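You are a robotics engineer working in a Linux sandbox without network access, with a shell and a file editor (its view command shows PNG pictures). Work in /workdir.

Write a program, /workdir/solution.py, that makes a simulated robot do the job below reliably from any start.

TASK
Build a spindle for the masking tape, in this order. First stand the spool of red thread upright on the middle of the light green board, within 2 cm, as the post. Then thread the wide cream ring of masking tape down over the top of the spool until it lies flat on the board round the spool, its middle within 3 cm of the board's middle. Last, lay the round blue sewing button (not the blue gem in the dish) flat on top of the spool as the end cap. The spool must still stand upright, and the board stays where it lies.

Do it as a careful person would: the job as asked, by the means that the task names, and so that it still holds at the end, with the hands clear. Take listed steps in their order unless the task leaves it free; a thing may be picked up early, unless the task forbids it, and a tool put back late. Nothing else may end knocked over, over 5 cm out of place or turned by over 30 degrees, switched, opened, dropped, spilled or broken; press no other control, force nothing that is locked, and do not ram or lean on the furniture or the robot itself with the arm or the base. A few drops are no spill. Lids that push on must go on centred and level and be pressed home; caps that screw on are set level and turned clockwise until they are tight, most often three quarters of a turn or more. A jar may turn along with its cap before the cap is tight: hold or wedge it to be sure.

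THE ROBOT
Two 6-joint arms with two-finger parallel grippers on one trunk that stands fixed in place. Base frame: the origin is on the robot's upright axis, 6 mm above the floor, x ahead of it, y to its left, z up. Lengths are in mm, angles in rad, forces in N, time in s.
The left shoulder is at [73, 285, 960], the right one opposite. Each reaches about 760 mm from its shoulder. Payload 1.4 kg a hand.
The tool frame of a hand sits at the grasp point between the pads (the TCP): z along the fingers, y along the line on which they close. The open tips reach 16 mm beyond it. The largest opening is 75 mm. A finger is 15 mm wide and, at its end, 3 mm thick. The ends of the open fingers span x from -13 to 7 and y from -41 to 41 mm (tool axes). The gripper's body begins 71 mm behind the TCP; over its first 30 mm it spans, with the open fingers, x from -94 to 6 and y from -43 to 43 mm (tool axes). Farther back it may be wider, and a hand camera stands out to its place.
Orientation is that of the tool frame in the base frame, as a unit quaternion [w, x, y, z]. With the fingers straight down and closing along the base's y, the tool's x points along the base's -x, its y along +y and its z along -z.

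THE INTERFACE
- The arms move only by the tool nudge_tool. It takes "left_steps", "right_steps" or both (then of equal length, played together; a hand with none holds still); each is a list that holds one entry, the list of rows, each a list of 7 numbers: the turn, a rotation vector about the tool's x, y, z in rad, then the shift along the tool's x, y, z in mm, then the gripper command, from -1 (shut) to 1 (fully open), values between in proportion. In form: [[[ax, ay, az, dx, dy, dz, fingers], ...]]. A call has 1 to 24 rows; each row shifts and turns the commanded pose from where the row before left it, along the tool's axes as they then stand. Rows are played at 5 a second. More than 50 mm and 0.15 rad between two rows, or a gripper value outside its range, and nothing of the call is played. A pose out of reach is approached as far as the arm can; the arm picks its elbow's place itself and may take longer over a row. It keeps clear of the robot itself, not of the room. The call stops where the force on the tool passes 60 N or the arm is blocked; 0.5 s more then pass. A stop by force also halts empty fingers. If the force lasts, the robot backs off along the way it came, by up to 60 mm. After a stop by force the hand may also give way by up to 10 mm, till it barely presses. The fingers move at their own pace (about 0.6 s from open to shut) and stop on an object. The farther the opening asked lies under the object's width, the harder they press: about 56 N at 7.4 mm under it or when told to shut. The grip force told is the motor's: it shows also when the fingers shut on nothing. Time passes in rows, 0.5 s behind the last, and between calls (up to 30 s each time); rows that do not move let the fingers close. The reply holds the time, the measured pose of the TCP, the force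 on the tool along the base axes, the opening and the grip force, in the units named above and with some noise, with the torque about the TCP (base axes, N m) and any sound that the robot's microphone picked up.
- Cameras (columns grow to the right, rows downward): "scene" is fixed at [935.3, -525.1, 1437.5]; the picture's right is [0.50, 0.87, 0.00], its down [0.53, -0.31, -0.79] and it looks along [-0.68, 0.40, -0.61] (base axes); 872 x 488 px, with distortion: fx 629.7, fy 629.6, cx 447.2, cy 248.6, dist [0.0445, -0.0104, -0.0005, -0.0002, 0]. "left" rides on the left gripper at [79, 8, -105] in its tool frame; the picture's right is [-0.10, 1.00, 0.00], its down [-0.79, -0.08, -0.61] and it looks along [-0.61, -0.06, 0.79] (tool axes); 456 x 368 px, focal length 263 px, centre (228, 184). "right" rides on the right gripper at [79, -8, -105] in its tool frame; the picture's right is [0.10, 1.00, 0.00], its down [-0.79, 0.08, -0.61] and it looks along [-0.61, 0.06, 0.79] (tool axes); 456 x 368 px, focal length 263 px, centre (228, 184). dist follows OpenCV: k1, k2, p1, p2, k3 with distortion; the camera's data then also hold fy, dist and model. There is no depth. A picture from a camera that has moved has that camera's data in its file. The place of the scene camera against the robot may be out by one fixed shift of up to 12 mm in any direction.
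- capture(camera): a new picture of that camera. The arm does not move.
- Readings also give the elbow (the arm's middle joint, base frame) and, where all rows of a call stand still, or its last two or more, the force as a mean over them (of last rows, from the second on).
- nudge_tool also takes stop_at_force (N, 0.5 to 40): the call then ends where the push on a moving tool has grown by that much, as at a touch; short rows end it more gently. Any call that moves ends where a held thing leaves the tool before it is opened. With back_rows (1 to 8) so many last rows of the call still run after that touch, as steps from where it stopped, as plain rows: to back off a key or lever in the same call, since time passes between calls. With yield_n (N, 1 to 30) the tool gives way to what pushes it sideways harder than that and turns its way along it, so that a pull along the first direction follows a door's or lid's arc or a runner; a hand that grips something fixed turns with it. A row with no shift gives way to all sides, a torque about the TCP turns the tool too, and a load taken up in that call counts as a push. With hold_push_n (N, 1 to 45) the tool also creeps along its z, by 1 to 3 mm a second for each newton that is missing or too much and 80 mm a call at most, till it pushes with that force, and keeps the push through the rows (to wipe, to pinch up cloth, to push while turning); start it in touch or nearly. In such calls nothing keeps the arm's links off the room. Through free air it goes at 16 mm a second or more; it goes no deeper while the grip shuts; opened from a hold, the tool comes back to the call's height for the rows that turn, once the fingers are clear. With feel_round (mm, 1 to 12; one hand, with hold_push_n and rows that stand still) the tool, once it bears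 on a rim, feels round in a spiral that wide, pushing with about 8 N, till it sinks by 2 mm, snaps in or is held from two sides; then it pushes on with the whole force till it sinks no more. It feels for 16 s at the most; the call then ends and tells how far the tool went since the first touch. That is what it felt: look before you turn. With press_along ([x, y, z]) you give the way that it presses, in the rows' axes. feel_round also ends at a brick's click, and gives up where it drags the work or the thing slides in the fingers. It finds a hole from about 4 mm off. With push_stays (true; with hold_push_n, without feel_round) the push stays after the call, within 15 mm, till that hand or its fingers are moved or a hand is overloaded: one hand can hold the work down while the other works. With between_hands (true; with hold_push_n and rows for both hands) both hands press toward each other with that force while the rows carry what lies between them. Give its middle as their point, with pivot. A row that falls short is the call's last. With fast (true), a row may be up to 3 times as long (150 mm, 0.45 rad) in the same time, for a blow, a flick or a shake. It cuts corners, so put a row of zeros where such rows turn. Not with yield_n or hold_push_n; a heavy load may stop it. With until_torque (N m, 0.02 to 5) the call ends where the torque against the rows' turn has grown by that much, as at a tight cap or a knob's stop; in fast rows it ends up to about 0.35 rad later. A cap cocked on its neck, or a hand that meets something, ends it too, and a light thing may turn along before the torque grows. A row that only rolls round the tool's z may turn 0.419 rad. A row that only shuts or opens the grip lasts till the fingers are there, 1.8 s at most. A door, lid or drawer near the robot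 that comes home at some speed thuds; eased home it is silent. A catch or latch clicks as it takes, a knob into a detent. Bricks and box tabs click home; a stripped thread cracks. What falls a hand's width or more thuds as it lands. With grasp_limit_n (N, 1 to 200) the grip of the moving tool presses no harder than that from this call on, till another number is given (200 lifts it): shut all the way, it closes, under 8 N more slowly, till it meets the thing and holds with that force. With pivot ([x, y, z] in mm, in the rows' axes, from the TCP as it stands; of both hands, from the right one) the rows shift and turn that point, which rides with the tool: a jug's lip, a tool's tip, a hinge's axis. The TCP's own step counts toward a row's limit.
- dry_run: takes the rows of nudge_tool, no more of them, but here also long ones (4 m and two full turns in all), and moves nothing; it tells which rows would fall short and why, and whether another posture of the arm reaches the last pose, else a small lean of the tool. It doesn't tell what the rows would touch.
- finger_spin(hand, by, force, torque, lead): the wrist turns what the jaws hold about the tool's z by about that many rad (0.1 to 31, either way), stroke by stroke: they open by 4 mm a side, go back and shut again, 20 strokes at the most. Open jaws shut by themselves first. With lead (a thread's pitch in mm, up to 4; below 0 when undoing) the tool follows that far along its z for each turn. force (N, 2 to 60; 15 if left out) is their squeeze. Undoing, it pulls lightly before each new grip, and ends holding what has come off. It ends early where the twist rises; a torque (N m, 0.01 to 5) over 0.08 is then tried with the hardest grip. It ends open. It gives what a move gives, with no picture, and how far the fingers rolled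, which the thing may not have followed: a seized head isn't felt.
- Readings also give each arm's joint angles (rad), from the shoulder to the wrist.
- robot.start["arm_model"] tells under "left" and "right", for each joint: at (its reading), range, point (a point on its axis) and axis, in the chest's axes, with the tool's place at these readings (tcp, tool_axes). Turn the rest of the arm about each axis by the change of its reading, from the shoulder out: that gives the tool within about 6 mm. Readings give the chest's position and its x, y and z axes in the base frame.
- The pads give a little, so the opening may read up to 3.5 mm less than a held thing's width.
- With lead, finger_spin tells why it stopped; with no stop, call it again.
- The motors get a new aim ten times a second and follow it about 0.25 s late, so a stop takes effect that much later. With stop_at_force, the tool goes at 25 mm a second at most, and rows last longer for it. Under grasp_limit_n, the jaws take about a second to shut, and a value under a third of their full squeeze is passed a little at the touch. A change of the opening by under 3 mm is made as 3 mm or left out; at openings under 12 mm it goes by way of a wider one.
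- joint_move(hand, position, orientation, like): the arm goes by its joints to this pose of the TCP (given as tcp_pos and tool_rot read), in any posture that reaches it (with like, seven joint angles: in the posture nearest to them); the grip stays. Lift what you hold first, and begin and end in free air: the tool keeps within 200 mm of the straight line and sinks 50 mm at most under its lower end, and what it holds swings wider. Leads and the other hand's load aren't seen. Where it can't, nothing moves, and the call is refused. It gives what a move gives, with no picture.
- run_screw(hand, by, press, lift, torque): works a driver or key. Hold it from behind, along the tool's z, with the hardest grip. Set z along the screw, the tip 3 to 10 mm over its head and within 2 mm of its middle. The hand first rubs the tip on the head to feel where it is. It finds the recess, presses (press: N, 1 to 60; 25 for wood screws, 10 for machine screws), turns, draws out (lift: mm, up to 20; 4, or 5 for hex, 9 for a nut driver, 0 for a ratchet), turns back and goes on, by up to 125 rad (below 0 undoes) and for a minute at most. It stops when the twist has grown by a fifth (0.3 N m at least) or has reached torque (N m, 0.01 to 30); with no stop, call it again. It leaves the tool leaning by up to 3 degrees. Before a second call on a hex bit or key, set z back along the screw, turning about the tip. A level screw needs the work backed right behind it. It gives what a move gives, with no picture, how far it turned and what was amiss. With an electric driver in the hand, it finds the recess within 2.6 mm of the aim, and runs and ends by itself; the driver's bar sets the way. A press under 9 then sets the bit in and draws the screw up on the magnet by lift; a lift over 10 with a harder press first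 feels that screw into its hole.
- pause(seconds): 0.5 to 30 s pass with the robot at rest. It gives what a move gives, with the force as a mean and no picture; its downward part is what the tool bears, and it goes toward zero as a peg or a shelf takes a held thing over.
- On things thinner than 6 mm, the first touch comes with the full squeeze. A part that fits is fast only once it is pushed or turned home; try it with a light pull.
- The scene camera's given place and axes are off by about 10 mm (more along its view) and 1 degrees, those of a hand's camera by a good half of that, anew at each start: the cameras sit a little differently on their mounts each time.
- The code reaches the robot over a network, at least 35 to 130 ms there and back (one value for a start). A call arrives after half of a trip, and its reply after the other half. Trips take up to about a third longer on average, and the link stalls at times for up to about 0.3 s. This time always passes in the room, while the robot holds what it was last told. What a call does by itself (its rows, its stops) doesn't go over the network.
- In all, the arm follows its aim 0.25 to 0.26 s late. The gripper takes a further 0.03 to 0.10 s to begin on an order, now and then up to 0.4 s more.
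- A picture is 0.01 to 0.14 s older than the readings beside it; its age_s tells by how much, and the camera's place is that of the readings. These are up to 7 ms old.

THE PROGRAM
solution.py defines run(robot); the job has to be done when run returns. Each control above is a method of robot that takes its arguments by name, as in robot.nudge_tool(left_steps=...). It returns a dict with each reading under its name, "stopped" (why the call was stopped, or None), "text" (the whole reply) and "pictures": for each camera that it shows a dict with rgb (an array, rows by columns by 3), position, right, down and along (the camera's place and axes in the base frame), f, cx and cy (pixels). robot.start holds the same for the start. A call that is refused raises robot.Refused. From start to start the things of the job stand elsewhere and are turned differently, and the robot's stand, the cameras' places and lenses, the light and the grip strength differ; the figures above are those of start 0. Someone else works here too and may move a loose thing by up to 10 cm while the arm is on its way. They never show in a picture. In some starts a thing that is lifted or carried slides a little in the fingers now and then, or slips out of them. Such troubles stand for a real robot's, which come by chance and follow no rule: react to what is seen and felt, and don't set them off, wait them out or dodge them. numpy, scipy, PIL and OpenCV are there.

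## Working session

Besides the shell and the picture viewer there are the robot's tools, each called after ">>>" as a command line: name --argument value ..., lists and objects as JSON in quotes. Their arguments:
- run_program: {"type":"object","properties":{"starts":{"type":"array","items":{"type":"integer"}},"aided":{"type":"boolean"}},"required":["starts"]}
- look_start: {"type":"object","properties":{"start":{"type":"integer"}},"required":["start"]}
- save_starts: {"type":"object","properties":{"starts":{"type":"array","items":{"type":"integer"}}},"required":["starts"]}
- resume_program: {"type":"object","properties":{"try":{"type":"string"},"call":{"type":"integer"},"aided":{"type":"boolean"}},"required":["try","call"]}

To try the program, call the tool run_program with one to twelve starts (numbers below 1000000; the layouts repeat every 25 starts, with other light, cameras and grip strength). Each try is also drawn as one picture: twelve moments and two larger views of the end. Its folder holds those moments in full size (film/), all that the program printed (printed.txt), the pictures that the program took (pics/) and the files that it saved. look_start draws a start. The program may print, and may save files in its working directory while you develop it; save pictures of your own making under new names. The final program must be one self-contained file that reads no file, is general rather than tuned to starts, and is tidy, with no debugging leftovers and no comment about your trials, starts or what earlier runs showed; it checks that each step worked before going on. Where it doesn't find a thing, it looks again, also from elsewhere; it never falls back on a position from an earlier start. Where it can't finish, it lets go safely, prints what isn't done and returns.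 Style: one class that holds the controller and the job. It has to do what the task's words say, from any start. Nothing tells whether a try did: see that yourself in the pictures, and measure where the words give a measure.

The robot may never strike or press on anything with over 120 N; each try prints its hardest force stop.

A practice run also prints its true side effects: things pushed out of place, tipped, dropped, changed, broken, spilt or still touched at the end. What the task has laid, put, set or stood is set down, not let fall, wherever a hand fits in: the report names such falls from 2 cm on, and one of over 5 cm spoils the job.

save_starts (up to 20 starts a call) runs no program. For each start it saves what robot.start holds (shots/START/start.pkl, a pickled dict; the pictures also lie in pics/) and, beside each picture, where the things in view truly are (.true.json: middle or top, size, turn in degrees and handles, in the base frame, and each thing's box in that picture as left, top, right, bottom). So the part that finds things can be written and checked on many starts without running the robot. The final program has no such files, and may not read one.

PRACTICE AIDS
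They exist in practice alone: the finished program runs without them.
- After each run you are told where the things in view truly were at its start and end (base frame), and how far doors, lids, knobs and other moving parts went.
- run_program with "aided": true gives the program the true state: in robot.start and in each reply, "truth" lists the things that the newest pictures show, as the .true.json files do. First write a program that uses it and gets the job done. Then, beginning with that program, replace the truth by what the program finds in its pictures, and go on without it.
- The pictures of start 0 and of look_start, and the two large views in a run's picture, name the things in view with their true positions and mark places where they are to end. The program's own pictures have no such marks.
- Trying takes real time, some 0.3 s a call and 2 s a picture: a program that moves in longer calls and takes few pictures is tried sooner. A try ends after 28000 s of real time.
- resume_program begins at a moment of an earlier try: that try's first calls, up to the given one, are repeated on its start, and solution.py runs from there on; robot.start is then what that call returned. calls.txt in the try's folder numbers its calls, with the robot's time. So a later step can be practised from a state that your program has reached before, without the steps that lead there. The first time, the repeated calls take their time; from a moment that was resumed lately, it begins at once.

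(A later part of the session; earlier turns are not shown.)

```bash
cd /workdir; ls; ls dev runs; wc -l dev/part_*.py; cat dev/build.sh; cat dev/part_head.py
```

```text
dev
pics
runs
shots
solution.py
start0
summ.py
dev:
an1.py
an2.py
an3.py
an4.py
an5.py
an6.py
an7.py
base.py
build.sh
debug.py
hack1.py
hack2.py
kin.py
mont.py
part_find.py
part_head.py
part_job.py
part_motion.py
part_vision.py
show.py
sub.py
t1.py
t2.py
t3.py
t4.py
t5.py
t6.py
u1.py
u2.py
u3.py
u4.py
u5.py
u6.py
u7.py
u8.py
u9.py
vis.py

runs:
002_start0
003_start1
003_start4
003_start6
003_start9
004_start0
005_start0
006_start0
006_start4
007_start0
007_start4
008_start0
008_start1
008_start3
008_start4
008_start6
008_start9
   56 dev/part_find.py
  185 dev/part_head.py
  349 dev/part_job.py
  154 dev/part_motion.py
  208 dev/part_vision.py
  952 total
#!/bin/bash
cd /workdir/dev
cat part_head.py part_vision.py part_find.py part_motion.py part_job.py > ../solution.py
[ "$1" = final ] || cat debug.py $1 >> ../solution.py
python -c "import ast;ast.parse(open('../solution.py').read())"
"""Builds a spindle on the green board: thread spool, masking tape ring, button.

Lengths are in mm and angles in rad. The pose of a thing is that of the middle of its underside.
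"""
from types import SimpleNamespace

import cv2
import numpy as np
from scipy import ndimage
from scipy.optimize import least_squares

UP = np.array([0.0, 0.0, 1.0])
LEVEL = np.eye(3)

# The robot.
JOINTS = [0, 1, 3, 4, 5, 6]                 # the readings that belong to real joints
ELBOW, STRAIGHT_ELBOW = 2, 0.24
EASY_POSTURE = np.array([0.0, 0.7, 1.2, 0.8, 1.57, 0.0])
FRICTION = np.array([5, 14, 8, 7, 6, 6]) / 1000        # how far each joint trails its aim
ERROR_SPREAD = np.repeat([0.15, 0.03, 25.0, 6.0, 0.008], [6, 3, 3, 3, 3])   # see actual and lens_pose
FINGERS_DOWN = np.diag([-1.0, 1.0, -1.0])
FULL_OPENING = 75.0
TIP = np.array([6.0, 0.0, 16.0])            # the fingertips' corner on the camera's side, tool frame
CAMERA, CAMERA_RADIUS = np.array([85.0, 0.0, -113.0]), 15.0
PITCHES = np.radians(np.arange(0, 55, 2))   # outward leans of the fingers, which add reach
TWISTS = np.radians([0, 20, -20, 40, -40])
FARTHEST = 750.0                            # from an arm's own axis
BEST_VIEW = np.array([-0.38, 0.0, 0.92])    # from the camera, past the fingertips, tool axes
CALIBRATION_VIEWS = [(380, 0, 0.1), (310, 0.5, 0), (350, -0.45, 0.25), (300, 0, 0.4), (250, 0, 0)]  # see view_from
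WORKSPACE = np.meshgrid(np.arange(200, 850, 2.5), np.arange(-700, 700, 2.5))

# The things.
HEIGHT = {"board": 4.0, "spool": 43.0, "tape": 25.0, "button": 3.4}
RADIUS = {"spool": 14.0, "tape": 55.1, "button": 10.55}
BOARD_HALF = np.array([150.0, 85.0])
THREAD_RADIUS, THREAD_START, FLANGE = 12.1, 6.8, 3.3
HOLE_RADIUS = 37.7

# How each is gripped: the width between the pads, the opening before, the squeeze in N.
WIDTH = {"spool": 2 * THREAD_RADIUS, "tape": RADIUS["tape"] - HOLE_RADIUS, "button": 2 * RADIUS["button"]}
OPENING = {"spool": 62.0, "tape": 44.0, "button": 40.0}
LETTING_GO = {"spool": 55.0, "tape": 30.0, "button": 40.0}
SQUEEZE = {"spool": 22.0, "tape": 35.0, "button": 18.0}
PLAY = {"spool": np.array([4, 1, 4, 0.03, 0.15, 0.03]),     # how it may shift and turn in the fingers, tool axes
        "tape": np.array([6, 2, 6, 0.1, 0.15, 0.1]),
        "button": np.array([2, 1, 1.5, 0.05, 0.2, 0.05])}

# The job.
ALLOWED = {"spool": 14.0, "tape": 16.0, "button": 9.0}     # how far from its goal a thing counts as placed
CARRY = 30.0                                # height of a carried thing over the table
ATTEMPTS = 24


def turn(vector):
    """The rotation matrix of a rotation vector."""
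    return cv2.Rodrigues(np.asarray(vector, float))[0]


def turn_vector(matrix):
    """The rotation vector of a rotation matrix."""
    skew = (matrix - matrix.T)[[2, 0, 1], [1, 2, 0]] / 2
    sine = np.linalg.norm(skew)
    return skew * np.arctan2(sine, (np.trace(matrix) - 1) / 2) / max(sine, 1e-12)


def turn_onto(a, b):
    """The smallest rotation that takes the unit vector a to the unit vector b."""
    axis = np.cross(a, b)
    sine = np.linalg.norm(axis)
    return turn(axis * np.arctan2(sine, a @ b) / max(sine, 1e-12))


def circles(radius, *heights):
    """Points on level circles round the z axis."""
    angle = np.linspace(0, 2 * np.pi, 72, endpoint=False)
    return np.vstack([np.c_[radius * np.cos(angle), radius * np.sin(angle), np.full(72, h)] for h in heights])


def ramp(value, low, high):
    """0 at low, 1 at high, straight in between."""
    return np.clip((value - low) / (high - low), 0, 1)


def apart(a, b):
    """The level distance between two points."""
    return float(np.hypot(a[0] - b[0], a[1] - b[1]))


class Spindle:
    """The controller of both arms and the job that they do."""

    def __init__(self, robot):
        self.robot = robot
        self.reading = robot.start
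        self.arms = [self.make_arm(name) for name in ("right", "left")]
        self.white = {}                     # camera -> colour of the grey table
        self.table = None                   # height of the table top
        self.things = {}                    # kind -> latest sighting
        self.refuted = {kind: [] for kind in RADIUS}    # places where a closer look found no such thing

    # ------------------------------------------------------------------ arm model

    def make_arm(self, name):
        start = self.robot.start
        model, picture = start["arm_model"][name], start["pictures"][name]
        origin, chest = np.array(start["chest position"]), np.array(start["chest axes"])
        axes = np.array(model["axis"])[JOINTS] @ chest
        limits = np.array(model["range"])[JOINTS].T
        arm = SimpleNamespace(
            name=name, zero=np.array(model["at"])[JOINTS], axes=axes / np.linalg.norm(axes, axis=1)[:, None],
            points=origin + np.array(model["point"])[JOINTS] @ chest,
            tcp=origin + np.array(model["tcp"]) @ chest, frame=self.square(np.array(model["tool_axes"]) @ chest),
            low=limits[0] + 0.04, high=limits[1] - 0.04,
            errors=np.zeros(len(ERROR_SPREAD)), calibrated=False, lags=np.outer([1, -1], FRICTION),
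            fingers=1.0, held=None)
        arm.low[ELBOW] = STRAIGHT_ELBOW + 0.15
        arm.command = self.joints(arm)
        arm.lens = arm.frame.T @ (np.array(picture["position"]) - start[name + "_tcp_pos"])
        arm.sight = arm.frame.T @ self.square([picture[k] for k in ("right", "down", "along")])
        return arm

    @staticmethod
    def square(axes):
        """The rotation matrix nearest to the one with these columns."""
        u, _, v = np.linalg.svd(np.array(axes, float).T)
        return u @ v

    def joints(self, arm):
        return np.array(self.reading[arm.name + "_joint angles"], float)[JOINTS]

    @staticmethod
    def forward(arm, q):
        """Tool position, tool axes and Jacobian of the nominal arm."""
        rot, shift, axes, points = np.eye(3), np.zeros(3), [], []
        for axis, point, angle in zip(arm.axes, arm.points, q - arm.zero):
            axes.append(rot @ axis)
            points.append(rot @ point + shift)
            rot = rot @ turn(axis * angle)
            shift = points[-1] - rot @ point
        tcp = rot @ arm.tcp + shift
        return tcp, rot @ arm.frame, np.c_[np.cross(axes, tcp - np.array(points)), axes].T

    def actual(self, arm, q, errors=None):
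        """As forward, for the real arm: with its joint offsets, its sag and the shift of its base."""
        errors = arm.errors if errors is None else errors
        sag = self.forward(arm, q)[2][2] / 500 * np.r_[0, errors[6:9], 0, 0]
        tcp, rot, jacobian = self.forward(arm, q + errors[:6] - sag)
        return tcp + errors[9:12], rot, jacobian

    def tool(self, arm):
        return self.actual(arm, self.joints(arm))[:2]

    def lens_pose(self, arm, q, errors):
        """The real place and axes of the hand's camera, which is shifted and turned on its mount."""
        tcp, rot, _ = self.actual(arm, q, errors)
        return tcp + rot @ (arm.lens + errors[12:15]), rot @ turn(errors[15:18]) @ arm.sight

    def inverse(self, arm, position, rot, q, margin=0.0):
        """The joint readings near q that bring the real tool closest to a pose, and the miss that is left."""
        low, high = arm.low + margin * np.array([1, 1, 4, 1, 1, 1]), arm.high - margin
        weight = np.repeat([1.0, 120.0], 3)
        q = np.clip(q, low, high)
        for _ in range(40):
            tcp, axes, jacobian = self.actual(arm, q)
            miss, jacobian = weight * np.r_[position - tcp, turn_vector(rot @ axes.T)], weight[:, None] * jacobian
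            pull = jacobian.T @ miss
            jacobian[:, (q <= low) & (pull < 0) | (q >= high) & (pull > 0)] = 0
            step = np.linalg.solve(jacobian.T @ jacobian + (miss @ miss / 4 + 1) * np.eye(6), jacobian.T @ miss)
            q = np.clip(q + step, low, high)
            if abs(step).max() < 1e-4:
                break
        return q, np.linalg.norm(miss)

    def reaches(self, arm, position, rot):
        start = EASY_POSTURE + np.eye(6)[0] * self.bearing(arm, position)
        return self.inverse(arm, position, rot, start, margin=0.04)[1] < 1

    @staticmethod
    def bearing(arm, position):
        return np.arctan2(position[1] - arm.points[0][1], position[0] - arm.points[0][0])

    def attitude(self, arm, position, pitch, twist=0.0):
        """Tool axes with level jaws and the fingers leaning by pitch towards position, or twist beside it."""
        return turn(UP * (self.bearing(arm, position) + twist)) @ turn([0, -pitch, 0]) @ FINGERS_DOWN
```

```bash
cd /workdir; cat dev/part_vision.py dev/part_find.py
```

```text
    # ------------------------------------------------------------------ pictures

    def look(self, arm=None, picture=None):
        """A view from an arm's camera, or from the scene camera."""
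        camera = arm.name if arm else "scene"
        picture = picture or self.robot.capture(camera=camera)["pictures"][camera]
        rgb = np.asarray(picture["rgb"], np.float32)
        focal, centre = picture["f"], np.array([picture["cx"], picture["cy"]]) - 0.5
        if "dist" in picture:
            given, wanted = (np.array([[focal, 0, centre[0]], [0, fy, centre[1]], [0, 0, 1]])
                             for fy in (picture["fy"], focal))
            rgb = cv2.undistort(rgb, given, np.array(picture["dist"], float), None, wanted)
        view = SimpleNamespace(arm=arm, focal=focal, centre=centre, rgb=cv2.GaussianBlur(rgb, (0, 0), 0.6))
        if arm:
            view.joints = self.joints(arm)
            view.eye, view.rot = self.lens_pose(arm, view.joints, arm.errors)
        else:
            view.eye = np.array(picture["position"], float)
            view.rot = self.square([picture[k] for k in ("right", "down", "along")])
        smooth = cv2.GaussianBlur(rgb, (0, 0), 0.9) + 4
        view.grey = self.commonest_grey(smooth)
        white = self.white.get(camera, view.grey)
        view.like = self.colour_classes(smooth * (white.mean() / white))
        return view

    @staticmethod
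    def tints(rgb):
        """How warm and how green colours are, whatever their brightness."""
        red, green, blue = np.moveaxis(np.log(rgb), -1, 0)
        return red - blue, green - (red + blue) / 2

    def commonest_grey(self, rgb):
        pixels = rgb[::3, ::3].reshape(-1, 3)
        warm, green = self.tints(pixels)
        weight = pixels.mean(1) ** 2 * (pixels.max(1) < 254)
        count, edges, _ = np.histogram2d(warm, green, 60, [[-0.3, 0.3]] * 2, weights=weight)
        i, j = np.unravel_index(ndimage.gaussian_filter(count, 1.2).argmax(), count.shape)
        weight *= (abs(warm - edges[i] - 0.005) < 0.035) & (abs(green - edges[j] - 0.005) < 0.025)
        return (weight @ pixels + 1) / (weight.sum() + 1)

    def colour_classes(self, rgb):
        """For each kind of thing, and for the black robot, how well each pixel's colour suits it (0 to 1)."""
        red, green, blue = np.moveaxis(rgb, -1, 0)
        warm, greenness = self.tints(rgb)
        top = rgb.max(2)
        light = top / np.percentile(top[::4, ::4], 88)
        colourful = top - rgb.min(2)
        return {
            "board": ramp(greenness, 0.12, 0.24) * ramp(abs(warm), 0.55, 0.35) * ramp(light, 0.25, 0.4),
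            "spool": ramp(np.log(red / np.maximum(green, blue)), 0.4, 0.7) * ramp(red - green, 15, 35),
            "button": ramp(-warm, 0.12, 0.3) * ramp(np.log(blue / green), 0.08, 0.2) * ramp(blue - red, 14, 34),
            "tape": (ramp(warm, 0.06, 0.13) * ramp(warm, 0.52, 0.36) * ramp(abs(greenness - 0.05), 0.16, 0.1)
                     * ramp(light, 0.25, 0.38)),
            "robot": ramp(light, 0.36, 0.24) * ramp(colourful, 30, 18)}

    @staticmethod
    def project(view, points):
        local = (points - view.eye) @ view.rot
        return view.focal * local[..., :2] / np.maximum(local[..., 2:], 1.0) + view.centre

    @staticmethod
    def cast(view, pixels, height):
        """Where the rays through pixels meet a level plane."""
        flat = (np.asarray(pixels, float) - view.centre) / view.focal
        rays = np.concatenate([flat, np.ones_like(flat[..., :1])], -1) @ view.rot.T
        return view.eye + rays * (height - view.eye[2]) / np.minimum(rays[..., 2:], -1e-3)

    @staticmethod
    def sample(image, pixels):
        pixels = pixels.astype(np.float32)
        return cv2.remap(image, pixels[..., 0], pixels[..., 1], cv2.INTER_LINEAR, borderMode=cv2.BORDER_REPLICATE)

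    @staticmethod
    def in_frame(view, pixels, margin=4):
        return np.all((pixels > margin) & (pixels < np.array(view.rgb.shape[1::-1]) - 1 - margin), -1)

    # ------------------------------------------------------------------ outlines

    @staticmethod
    def shape(kind, eye):
        """Points whose hull is a thing's coloured part, and points whose hull is cut out of it.

        All in the thing's frame, as seen from eye.
        """
        height = HEIGHT[kind]
        if kind == "board":
            return np.c_[BOARD_HALF * [[1, 1], [-1, 1], [-1, -1], [1, -1]], np.full(4, height)], None
        if kind == "button":
            return circles(RADIUS[kind], 1.0, height - 1.0), None
        if kind == "tape":
            return circles(RADIUS[kind], 0, height), circles(HOLE_RADIUS, height)
        thread = circles(THREAD_RADIUS, THREAD_START, height - THREAD_START)
        if THREAD_START < eye[2] < height - THREAD_START:
            return thread, None
        near_end = np.r_[circles(RADIUS[kind], 0, FLANGE), circles(THREAD_RADIUS, THREAD_START)]
        return thread, near_end if eye[2] < height / 2 else near_end * [1, 1, -1] + height * UP

    def rim(self, view, points, position, rot):
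        """Evenly spread points along the hull of points in the picture, their normals, and the hull."""
        pixels = self.project(view, position + points @ rot.T)
        order = cv2.convexHull(pixels.astype(np.float32), returnPoints=False).ravel()
        ring = np.r_[order, order[0]]
        edges = np.diff(pixels[ring], axis=0)
        lengths = np.linalg.norm(edges, axis=1) + 1e-9
        ends = np.cumsum(lengths)
        count = int(np.clip(ends[-1] / 1.5, 24, 240))
        spots = (np.arange(count) + 0.5) * ends[-1] / count
        k = np.searchsorted(ends, spots)
        share = ((ends[k] - spots) / lengths[k])[:, None]
        normals = np.c_[edges[k, 1], -edges[k, 0]] / lengths[k, None]
        return share * points[ring[k]] + (1 - share) * points[ring[k + 1]], normals, pixels[order].astype(np.float32)

    def outline(self, view, kind, position, rot):
        """Points on the outline of a thing's coloured part (its own frame) and their outward pixel normals."""
        solid, cut = self.shape(kind, rot.T @ (view.eye - position))
        points, normals, hull = self.rim(view, solid, position, rot)
        if cut is None:
            return points, normals
        cut_points, cut_normals, cut_hull = self.rim(view, cut, position, rot)

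        def depth_in(polygon, some):
            return np.array([cv2.pointPolygonTest(polygon, (float(u), float(v)), True)
                             for u, v in self.project(view, position + some @ rot.T)])

        outer, inner = depth_in(cut_hull, points) < -1, depth_in(hull, cut_points) > 1
        return np.r_[points[outer], cut_points[inner]], np.r_[normals[outer], -cut_normals[inner]]

    def edges(self, view, kind, pixels, normals, span):
        """Along each normal: the distance to the edge of the thing's colour, and whether there is one."""
        def profile(image, start, steps):
            return self.sample(image, pixels[:, None] + (start[:, None] + steps)[..., None] * normals[:, None])

        steps = np.arange(-span - 3, span + 3.1, 0.5)
        like = profile(view.like[kind], np.zeros(len(pixels)), steps)
        drop = ndimage.correlate1d(like, np.r_[np.ones(5), np.zeros(3), -np.ones(5)] / 5, mode="nearest")[:, 6:-6]
        best = np.argmax(drop * (1 - 0.35 * abs(steps[6:-6]) / span), 1)
        distance, found = steps[6:-6][best], drop[np.arange(len(best)), best] > 0.35
        for _ in range(2):
            colours = profile(view.rgb, distance, np.arange(-2.5, 2.6, 0.5))
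            contrast = colours[:, :2].mean(1) - colours[:, -2:].mean(1)
            inside = np.einsum("nkc,nc->nk", colours - colours[:, -2:].mean(1)[:, None], contrast)
            inside = np.clip(inside / (np.sum(contrast ** 2, 1)[:, None] + 1), 0, 1)
            distance = distance + 0.5 * inside.sum(1) - 2.75
        found &= profile(view.like["robot"], distance, np.array([3.0, 4.5, 6.0])).min(1) < 0.5
        return distance, found & self.in_frame(view, pixels + distance[:, None] * normals)

    def fit(self, view, kind, position, rot, spread, span=8, axes=LEVEL):
        """Fits a thing's outline to a view.

        spread says how far the thing may be shifted along axes and turned about them from the given pose.
        The result's score is the share of its unhidden outline that lies on edges of the right colour.
        """
        prior = np.diag(1 / np.maximum(spread, 1e-6) ** 2)
        change, information = np.zeros(6), prior

        def pose():
            return position + axes @ change[:3], turn(axes @ change[3:]) @ rot

        for reach in (span, span, span / 2, span / 4, 2, 2, 2):
            reach = max(2, round(reach))
            points, normals = self.outline(view, kind, *pose())
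            if len(points) < 8:
                return None
            pixels = self.project(view, pose()[0] + points @ pose()[1].T)
            distance, found = self.edges(view, kind, pixels, normals, reach)
            if found.sum() < 8:
                return None
            targets = (pixels + distance[:, None] * normals)[found]
            for _ in range(3):
                levers = points[found] @ pose()[1].T
                local = (pose()[0] + levers - view.eye) @ view.rot
                miss = np.sum((targets - self.project(view, pose()[0] + levers)) * normals[found], 1)
                slope = np.c_[normals[found], -np.sum(normals[found] * local[:, :2], 1) / local[:, 2]]
                slope = (slope * view.focal / local[:, 2:]) @ view.rot.T
                jacobian = np.c_[slope @ axes, np.cross(levers, slope) @ axes]
                weight = 200 / max(len(miss), 40) / (1 + (4 * miss / reach) ** 2)
                information = prior + jacobian.T @ (weight[:, None] * jacobian)
                change = change + np.linalg.solve(information, jacobian.T @ (weight * miss) - prior @ change)
        hidden = self.sample(view.like["robot"], pixels[:, None] + np.c_[[-3.0, 3.0]] * normals[:, None]).max(1) > 0.5
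        hits = found & (abs(distance) < 1.2)
        shown = hits | (self.in_frame(view, pixels) & ~hidden)
        return SimpleNamespace(position=pose()[0], rot=pose()[1], information=information,
                               score=hits.sum() / max(shown.sum(), 1), share=hits.mean())

    def fingertips(self, view):
        """The pixels of the two open fingertips and their places in the tool frame, or None."""
        arm = view.arm
        width = self.width(arm)
        tips = TIP + np.outer([-1, 1], [0, width / 2 + 1.5, 0])
        tcp, rot = self.tool(arm)
        grey = view.rgb.max(2)
        pixels = []
        for tip in tips:
            guess, behind = self.project(view, tcp + np.array([tip, tip + [-4, 0, -12]]) @ rot.T)
            ahead = (guess - behind) / np.linalg.norm(guess - behind)
            across, along = np.meshgrid(np.arange(-36, 36, 0.25), np.arange(-45, 36, 0.25))
            grid = guess + along[..., None] * ahead + across[..., None] * [-ahead[1], ahead[0]]
            patch = self.sample(grey, grid)
            finger, ground = np.percentile(patch[:20], 10), np.median(patch[-120:])
            labels = ndimage.label(patch < (finger + ground) / 2)[0]
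            body = labels == np.bincount(labels[0], weights=labels[0] > 0).argmax()
            end = along[body].max()
            cap = body & (along > end - 2.5)
            if ground < 2 * finger or end > 33 or np.ptp(across[cap]) > 12:
                return None
            pixels.append(grid[cap].mean(0) + (end - along[cap].mean()) * ahead)
        return np.array(pixels), tips

    # ------------------------------------------------------------------ finding things

    def find_board(self, view):
        """The board in a view that shows most of it; its known size tells how far off it is."""
        labels, count = ndimage.label(ndimage.binary_opening(view.like["board"] > 0.5))
        sizes = ndimage.sum(labels > 0, labels, range(1, count + 1))
        for label in np.argsort(-sizes)[:3]:
            if sizes[label] < 400:
                break
            patch = self.cast(view, np.argwhere(labels == label + 1)[:, ::-1], view.eye[2] - 500)
            middle, sides, angle = cv2.minAreaRect(patch[:, :2].astype(np.float32))
            scale = min(2 * BOARD_HALF / sorted(np.add(sides, 1), reverse=True))
            position = view.eye + scale * (np.r_[middle, patch[0, 2]] - view.eye) - HEIGHT["board"] * UP
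            rot = turn(UP * np.radians(angle if sides[0] > sides[1] else angle + 90))
            board = self.fit(view, "board", position, rot, np.array([50, 50, 50, 0.03, 0.03, 0.2]), span=16)
            if board and board.score > 0.6 and board.share > 0.4:
                return board
        return None

    def guesses(self, view, kind, height):
        """The likeliest places on a level for a round thing, by the patches of its colour."""
        ring = kind == "tape"
        x, y = WORKSPACE
        pixels = self.project(view, np.dstack([x, y, np.full_like(x, height + HEIGHT[kind] / (1 if ring else 2))]))
        plan = self.sample(view.like[kind], pixels) * self.in_frame(view, pixels, 0)
        radius = (x[0, 1] - x[0, 0]) * np.hypot(*np.mgrid[-36:37, -36:37])
        inside = (radius < RADIUS[kind]) & (radius >= ring * HOLE_RADIUS)
        around = (abs(radius - RADIUS[kind] - 25) < 8) | (radius < ring * (HOLE_RADIUS - 4))
        match = cv2.filter2D(plan, -1, inside / inside.sum() - around / around.sum())
        match = cv2.GaussianBlur(match, (0, 0), 1.5)
        peaks = (match == ndimage.maximum_filter(match, 15)) & (match > 0.03)
        return [np.array([x[peaks][i], y[peaks][i], height]) for i in np.argsort(-match[peaks])[:5]]

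    def solve_errors(self, arm, sightings, tips, board):
        """The arm's errors that best explain where its camera saw the board and the fingertips, and the misfit."""
        floor = np.diag(np.repeat([0.5, 0.002], 3) ** 2)
        weights = [np.linalg.cholesky(np.linalg.inv(np.linalg.inv(seen.information) + floor)).T
                   for _, seen in sightings]

        def misses(scaled):
            errors, rows = scaled * ERROR_SPREAD, [scaled]
            for (view, seen), weight in zip(sightings, weights):
                eye, rot = self.lens_pose(arm, view.joints, errors)
                change = rot @ view.rot.T
                rows.append(weight @ np.r_[eye + change @ (seen.position - view.eye) - board.position,
                                           turn_vector(change @ seen.rot @ board.rot.T)])
            mount = SimpleNamespace(eye=arm.lens + errors[12:15], rot=turn(errors[15:18]) @ arm.sight,
                                    focal=view.focal, centre=view.centre)
            if tips:
                pixels, points = (np.median(each, 0) for each in zip(*tips))
                rows.append((self.project(mount, points) - pixels).ravel() / 0.25)
            return np.concatenate(rows)

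        result = least_squares(misses, arm.errors / ERROR_SPREAD, method="lm")
        return result.x * ERROR_SPREAD, 2 * result.cost / len(sightings)
```

```bash
cd /workdir; cat dev/part_motion.py
```

```text
    # ------------------------------------------------------------------ motion

    def width(self, arm):
        return self.reading[arm.name + "_grip_width"]

    def send(self, arm, rows, **options):
        """Plays rows of steps. Raises InterruptedError if the arm is stopped or loses what it holds."""
        for first in range(0, len(rows), 24):
            steps = [[[*map(float, row), float(arm.fingers)] for row in rows[first:first + 24]]]
            self.reading = self.robot.nudge_tool(**{arm.name + "_steps": steps}, **options)
            cut_short = self.reading["stopped"] or "out of reach" in self.reading["text"]
            if cut_short:
                arm.command = self.joints(arm)
            if arm.held and self.width(arm) < WIDTH[arm.held.kind] - 7:
                kind, arm.held = arm.held.kind, None
                raise InterruptedError(f"the {kind} slipped out of the fingers")
            if cut_short:
                raise InterruptedError(f"the {arm.name} arm was stopped: {self.reading['stopped'] or 'out of reach'}")

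    def command(self, arm, aims):
        """Takes the arm's command through these joint angles."""
        position, rot, _ = self.forward(arm, arm.command)
        rows = []
        for q in aims:
            arm.command = np.clip(q, arm.low - 0.03, arm.high + 0.02)
            aim, axes, _ = self.forward(arm, arm.command)
            shift, spin = aim - position, turn_vector(rot.T @ axes)
            count = int(max(np.linalg.norm(shift) / 48, np.linalg.norm(spin) / 0.14)) + 1
            rows += [np.r_[spin, shift @ rot @ turn(spin * k / count)] / count for k in range(count)]
            position, rot = aim, axes
        self.send(arm, rows + [np.zeros(6)])

    def nudge(self, arm, shift, spin=(0, 0, 0)):
        """Changes the command by a small shift and turn along the base axes."""
        jacobian = self.actual(arm, self.joints(arm))[2]
        self.command(arm, [arm.command + np.clip(np.linalg.solve(jacobian, np.r_[shift, spin]), -0.08, 0.08)])

    def follow(self, arm, poses):
        """Takes the real tool through poses. Each joint is aimed ahead by the lag it has shown so far."""
        path = [self.joints(arm)]
        for position, rot in poses:
            path.append(self.inverse(arm, position, rot, path[-1])[0])
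        lag, aims = arm.command - path[0], []
        for q, step in zip(path[1:], np.diff(path, axis=0)):
            lag = lag + np.clip(np.where(step > 0, *arm.lags) - lag, -abs(step), abs(step))
            aims.append(q + lag)
        self.command(arm, aims)
        if len(poses) >= 5:
            run, lag = path[-1] - path[-5], np.clip(arm.command - self.joints(arm), -0.03, 0.03)
            arm.lags += 0.4 * (lag - arm.lags) * [run > 0.02, run < -0.02]

    def way_to(self, arm, position, rot, pace):
        """Poses from the tool's to the given one, round the arm's own axis, at most pace apart."""
        start, start_rot = self.tool(arm)
        base, first, last = arm.points[0], self.bearing(arm, start), self.bearing(arm, position)
        back = turn(UP * (first - last))
        shift, spin = base + back @ (position - base) - start, turn_vector(start_rot.T @ back @ rot)
        length = np.linalg.norm(shift) + abs(last - first) * apart(start, base) + 200 * np.linalg.norm(spin)
        poses = []
        for share in np.linspace(0, 1, int(length / pace) + 2)[1:]:
            swing = turn(UP * share * (last - first))
            poses.append((base + swing @ (start + share * shift - base), swing @ start_rot @ turn(share * spin)))
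        return poses

    def settle(self, arm, position, rot, tolerance):
        """Corrects the command until the tool rests within tolerance of the pose; tells whether it does."""
        position, rot, _ = self.actual(arm, self.inverse(arm, position, rot, self.joints(arm))[0])
            tcp, axes = self.tool(arm)
            miss = np.linalg.norm(position - tcp)
            if miss < tolerance * (1 + tried / 15):
                return True
            self.nudge(arm, (position - tcp) * np.clip(0.7 * miss, 1.3, 4) / miss, 0.3 * turn_vector(rot @ axes.T))
        return False

    def move(self, arm, position, rot, tolerance=None, pace=8.0):
        """A short, slow, direct move; tells whether it ends within tolerance."""
        self.follow(arm, self.way_to(arm, position, rot, pace))
        return tolerance is None or self.settle(arm, position, rot, tolerance)

    def headroom(self, arm, position, rot, opening, margin=12.0, ignore=None):
        """How far the fingers, the camera and what is held stay above the known things on the table."""
        fingers = [[x, side * (opening / 2 + thickness), z] for side in (-1, 1)
                   for x, thickness, z in ((6, 2, 16), (-4, 2, 16), (7, 8, -10), (7, 14, -35))]
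        points = np.r_[position + np.array(fingers) @ rot.T, [position + rot @ CAMERA - CAMERA_RADIUS * UP]]
        if arm.held:
            rim = arm.held.position + circles(RADIUS[arm.held.kind], 0) @ arm.held.rot.T
            points = np.r_[points, position + rim @ rot.T]
        room = np.inf
        for kind in RADIUS.keys() & self.things.keys() - {ignore}:
            thing = self.things[kind]
            over = np.hypot(*(points - thing.position)[:, :2].T) < RADIUS[kind] + margin
            room = min([room, *(points[over, 2] - thing.position[2] - HEIGHT[kind])])
        return room

    def travel(self, arm, position, rot, clearance=30.0, pace=30.0):
        """A longer move, which rises over the known things on its way."""
        poses = self.way_to(arm, position, rot, pace / 3)
        rises = np.array([max(0.0, clearance - self.headroom(arm, *pose, self.width(arm))) for pose in poses])
        steps = np.arange(len(poses))
        rises = np.max(rises - abs(steps[:, None] - steps) * pace / 4, 1) * ramp(steps[-1] - steps, 0, 3)
        self.follow(arm, [(p + rise * UP, r) for (p, r), rise in zip(poses, rises)][::-3][::-1])

    def lower(self, arm, gap):
        """Goes down through a gap until the tool is held up; the soft arm then presses with a few newtons."""
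        position, rot = self.tool(arm)
        self.move(arm, position - (gap + 2) * UP, rot, pace=max(4, gap / 4))
        heights = [np.inf, self.tool(arm)[0][2]]
        while heights[-1] > position[2] - gap - 12 and len(heights) < 12:
            self.nudge(arm, -3 * UP)
            heights.append(self.tool(arm)[0][2])
            if heights[-3] - heights[-1] < 1.5:
                return
        raise InterruptedError("nothing was there to touch")

    def set_opening(self, arm, opening):
        arm.fingers = 2 * opening / FULL_OPENING - 1
        self.send(arm, np.zeros((2, 6)))

    def grip(self, arm, force):
        arm.fingers = -1.0
        self.send(arm, np.zeros((7, 6)), grasp_limit_n=force)
        return self.width(arm)

    def rise(self, arm, height):
        """Draws the tool up and back to this height over the table, if it is lower."""
        position, rot = self.tool(arm)
        lack = self.table + height - position[2]
        if lack > 5:
            self.move(arm, position + lack * (UP - rot[:, 2] * [1, 1, 0] / 2), rot, pace=15)

    def park(self, arm, outward=0.0):
        """Draws the arm back, out of the other's way and clear of the things."""
        bearing = outward * np.sign(arm.points[0][1])
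        position = arm.points[0] + arm.errors[9:12] + turn(UP * bearing) @ [240.0, 0.0, 55.0]
        if np.linalg.norm(self.tool(arm)[0] - position) > 30:
            self.rise(arm, 110)
            self.travel(arm, position, self.attitude(arm, position, 0.05), pace=40)

    def view_from(self, arm, target, distance, twist=0.0, lean=0.0):
        """Brings the hand's camera to a distance from target, as steeply as it can plus lean, and looks."""
        def pose(pitch):
            rot = self.attitude(arm, target, min(pitch, PITCHES[-1]), twist)
            position = target - rot @ (arm.lens + distance * BEST_VIEW)
            return np.r_[position[:2], max(position[2], self.table + 90)], rot

        for other in self.arms:
            if other is not arm:
                self.park(other)
        self.rise(arm, 90)
        steepest = next((pitch for pitch in PITCHES if self.reaches(arm, *pose(pitch))), PITCHES[-1])
        self.travel(arm, *pose(steepest + lean), pace=40)
        return self.look(arm)
```

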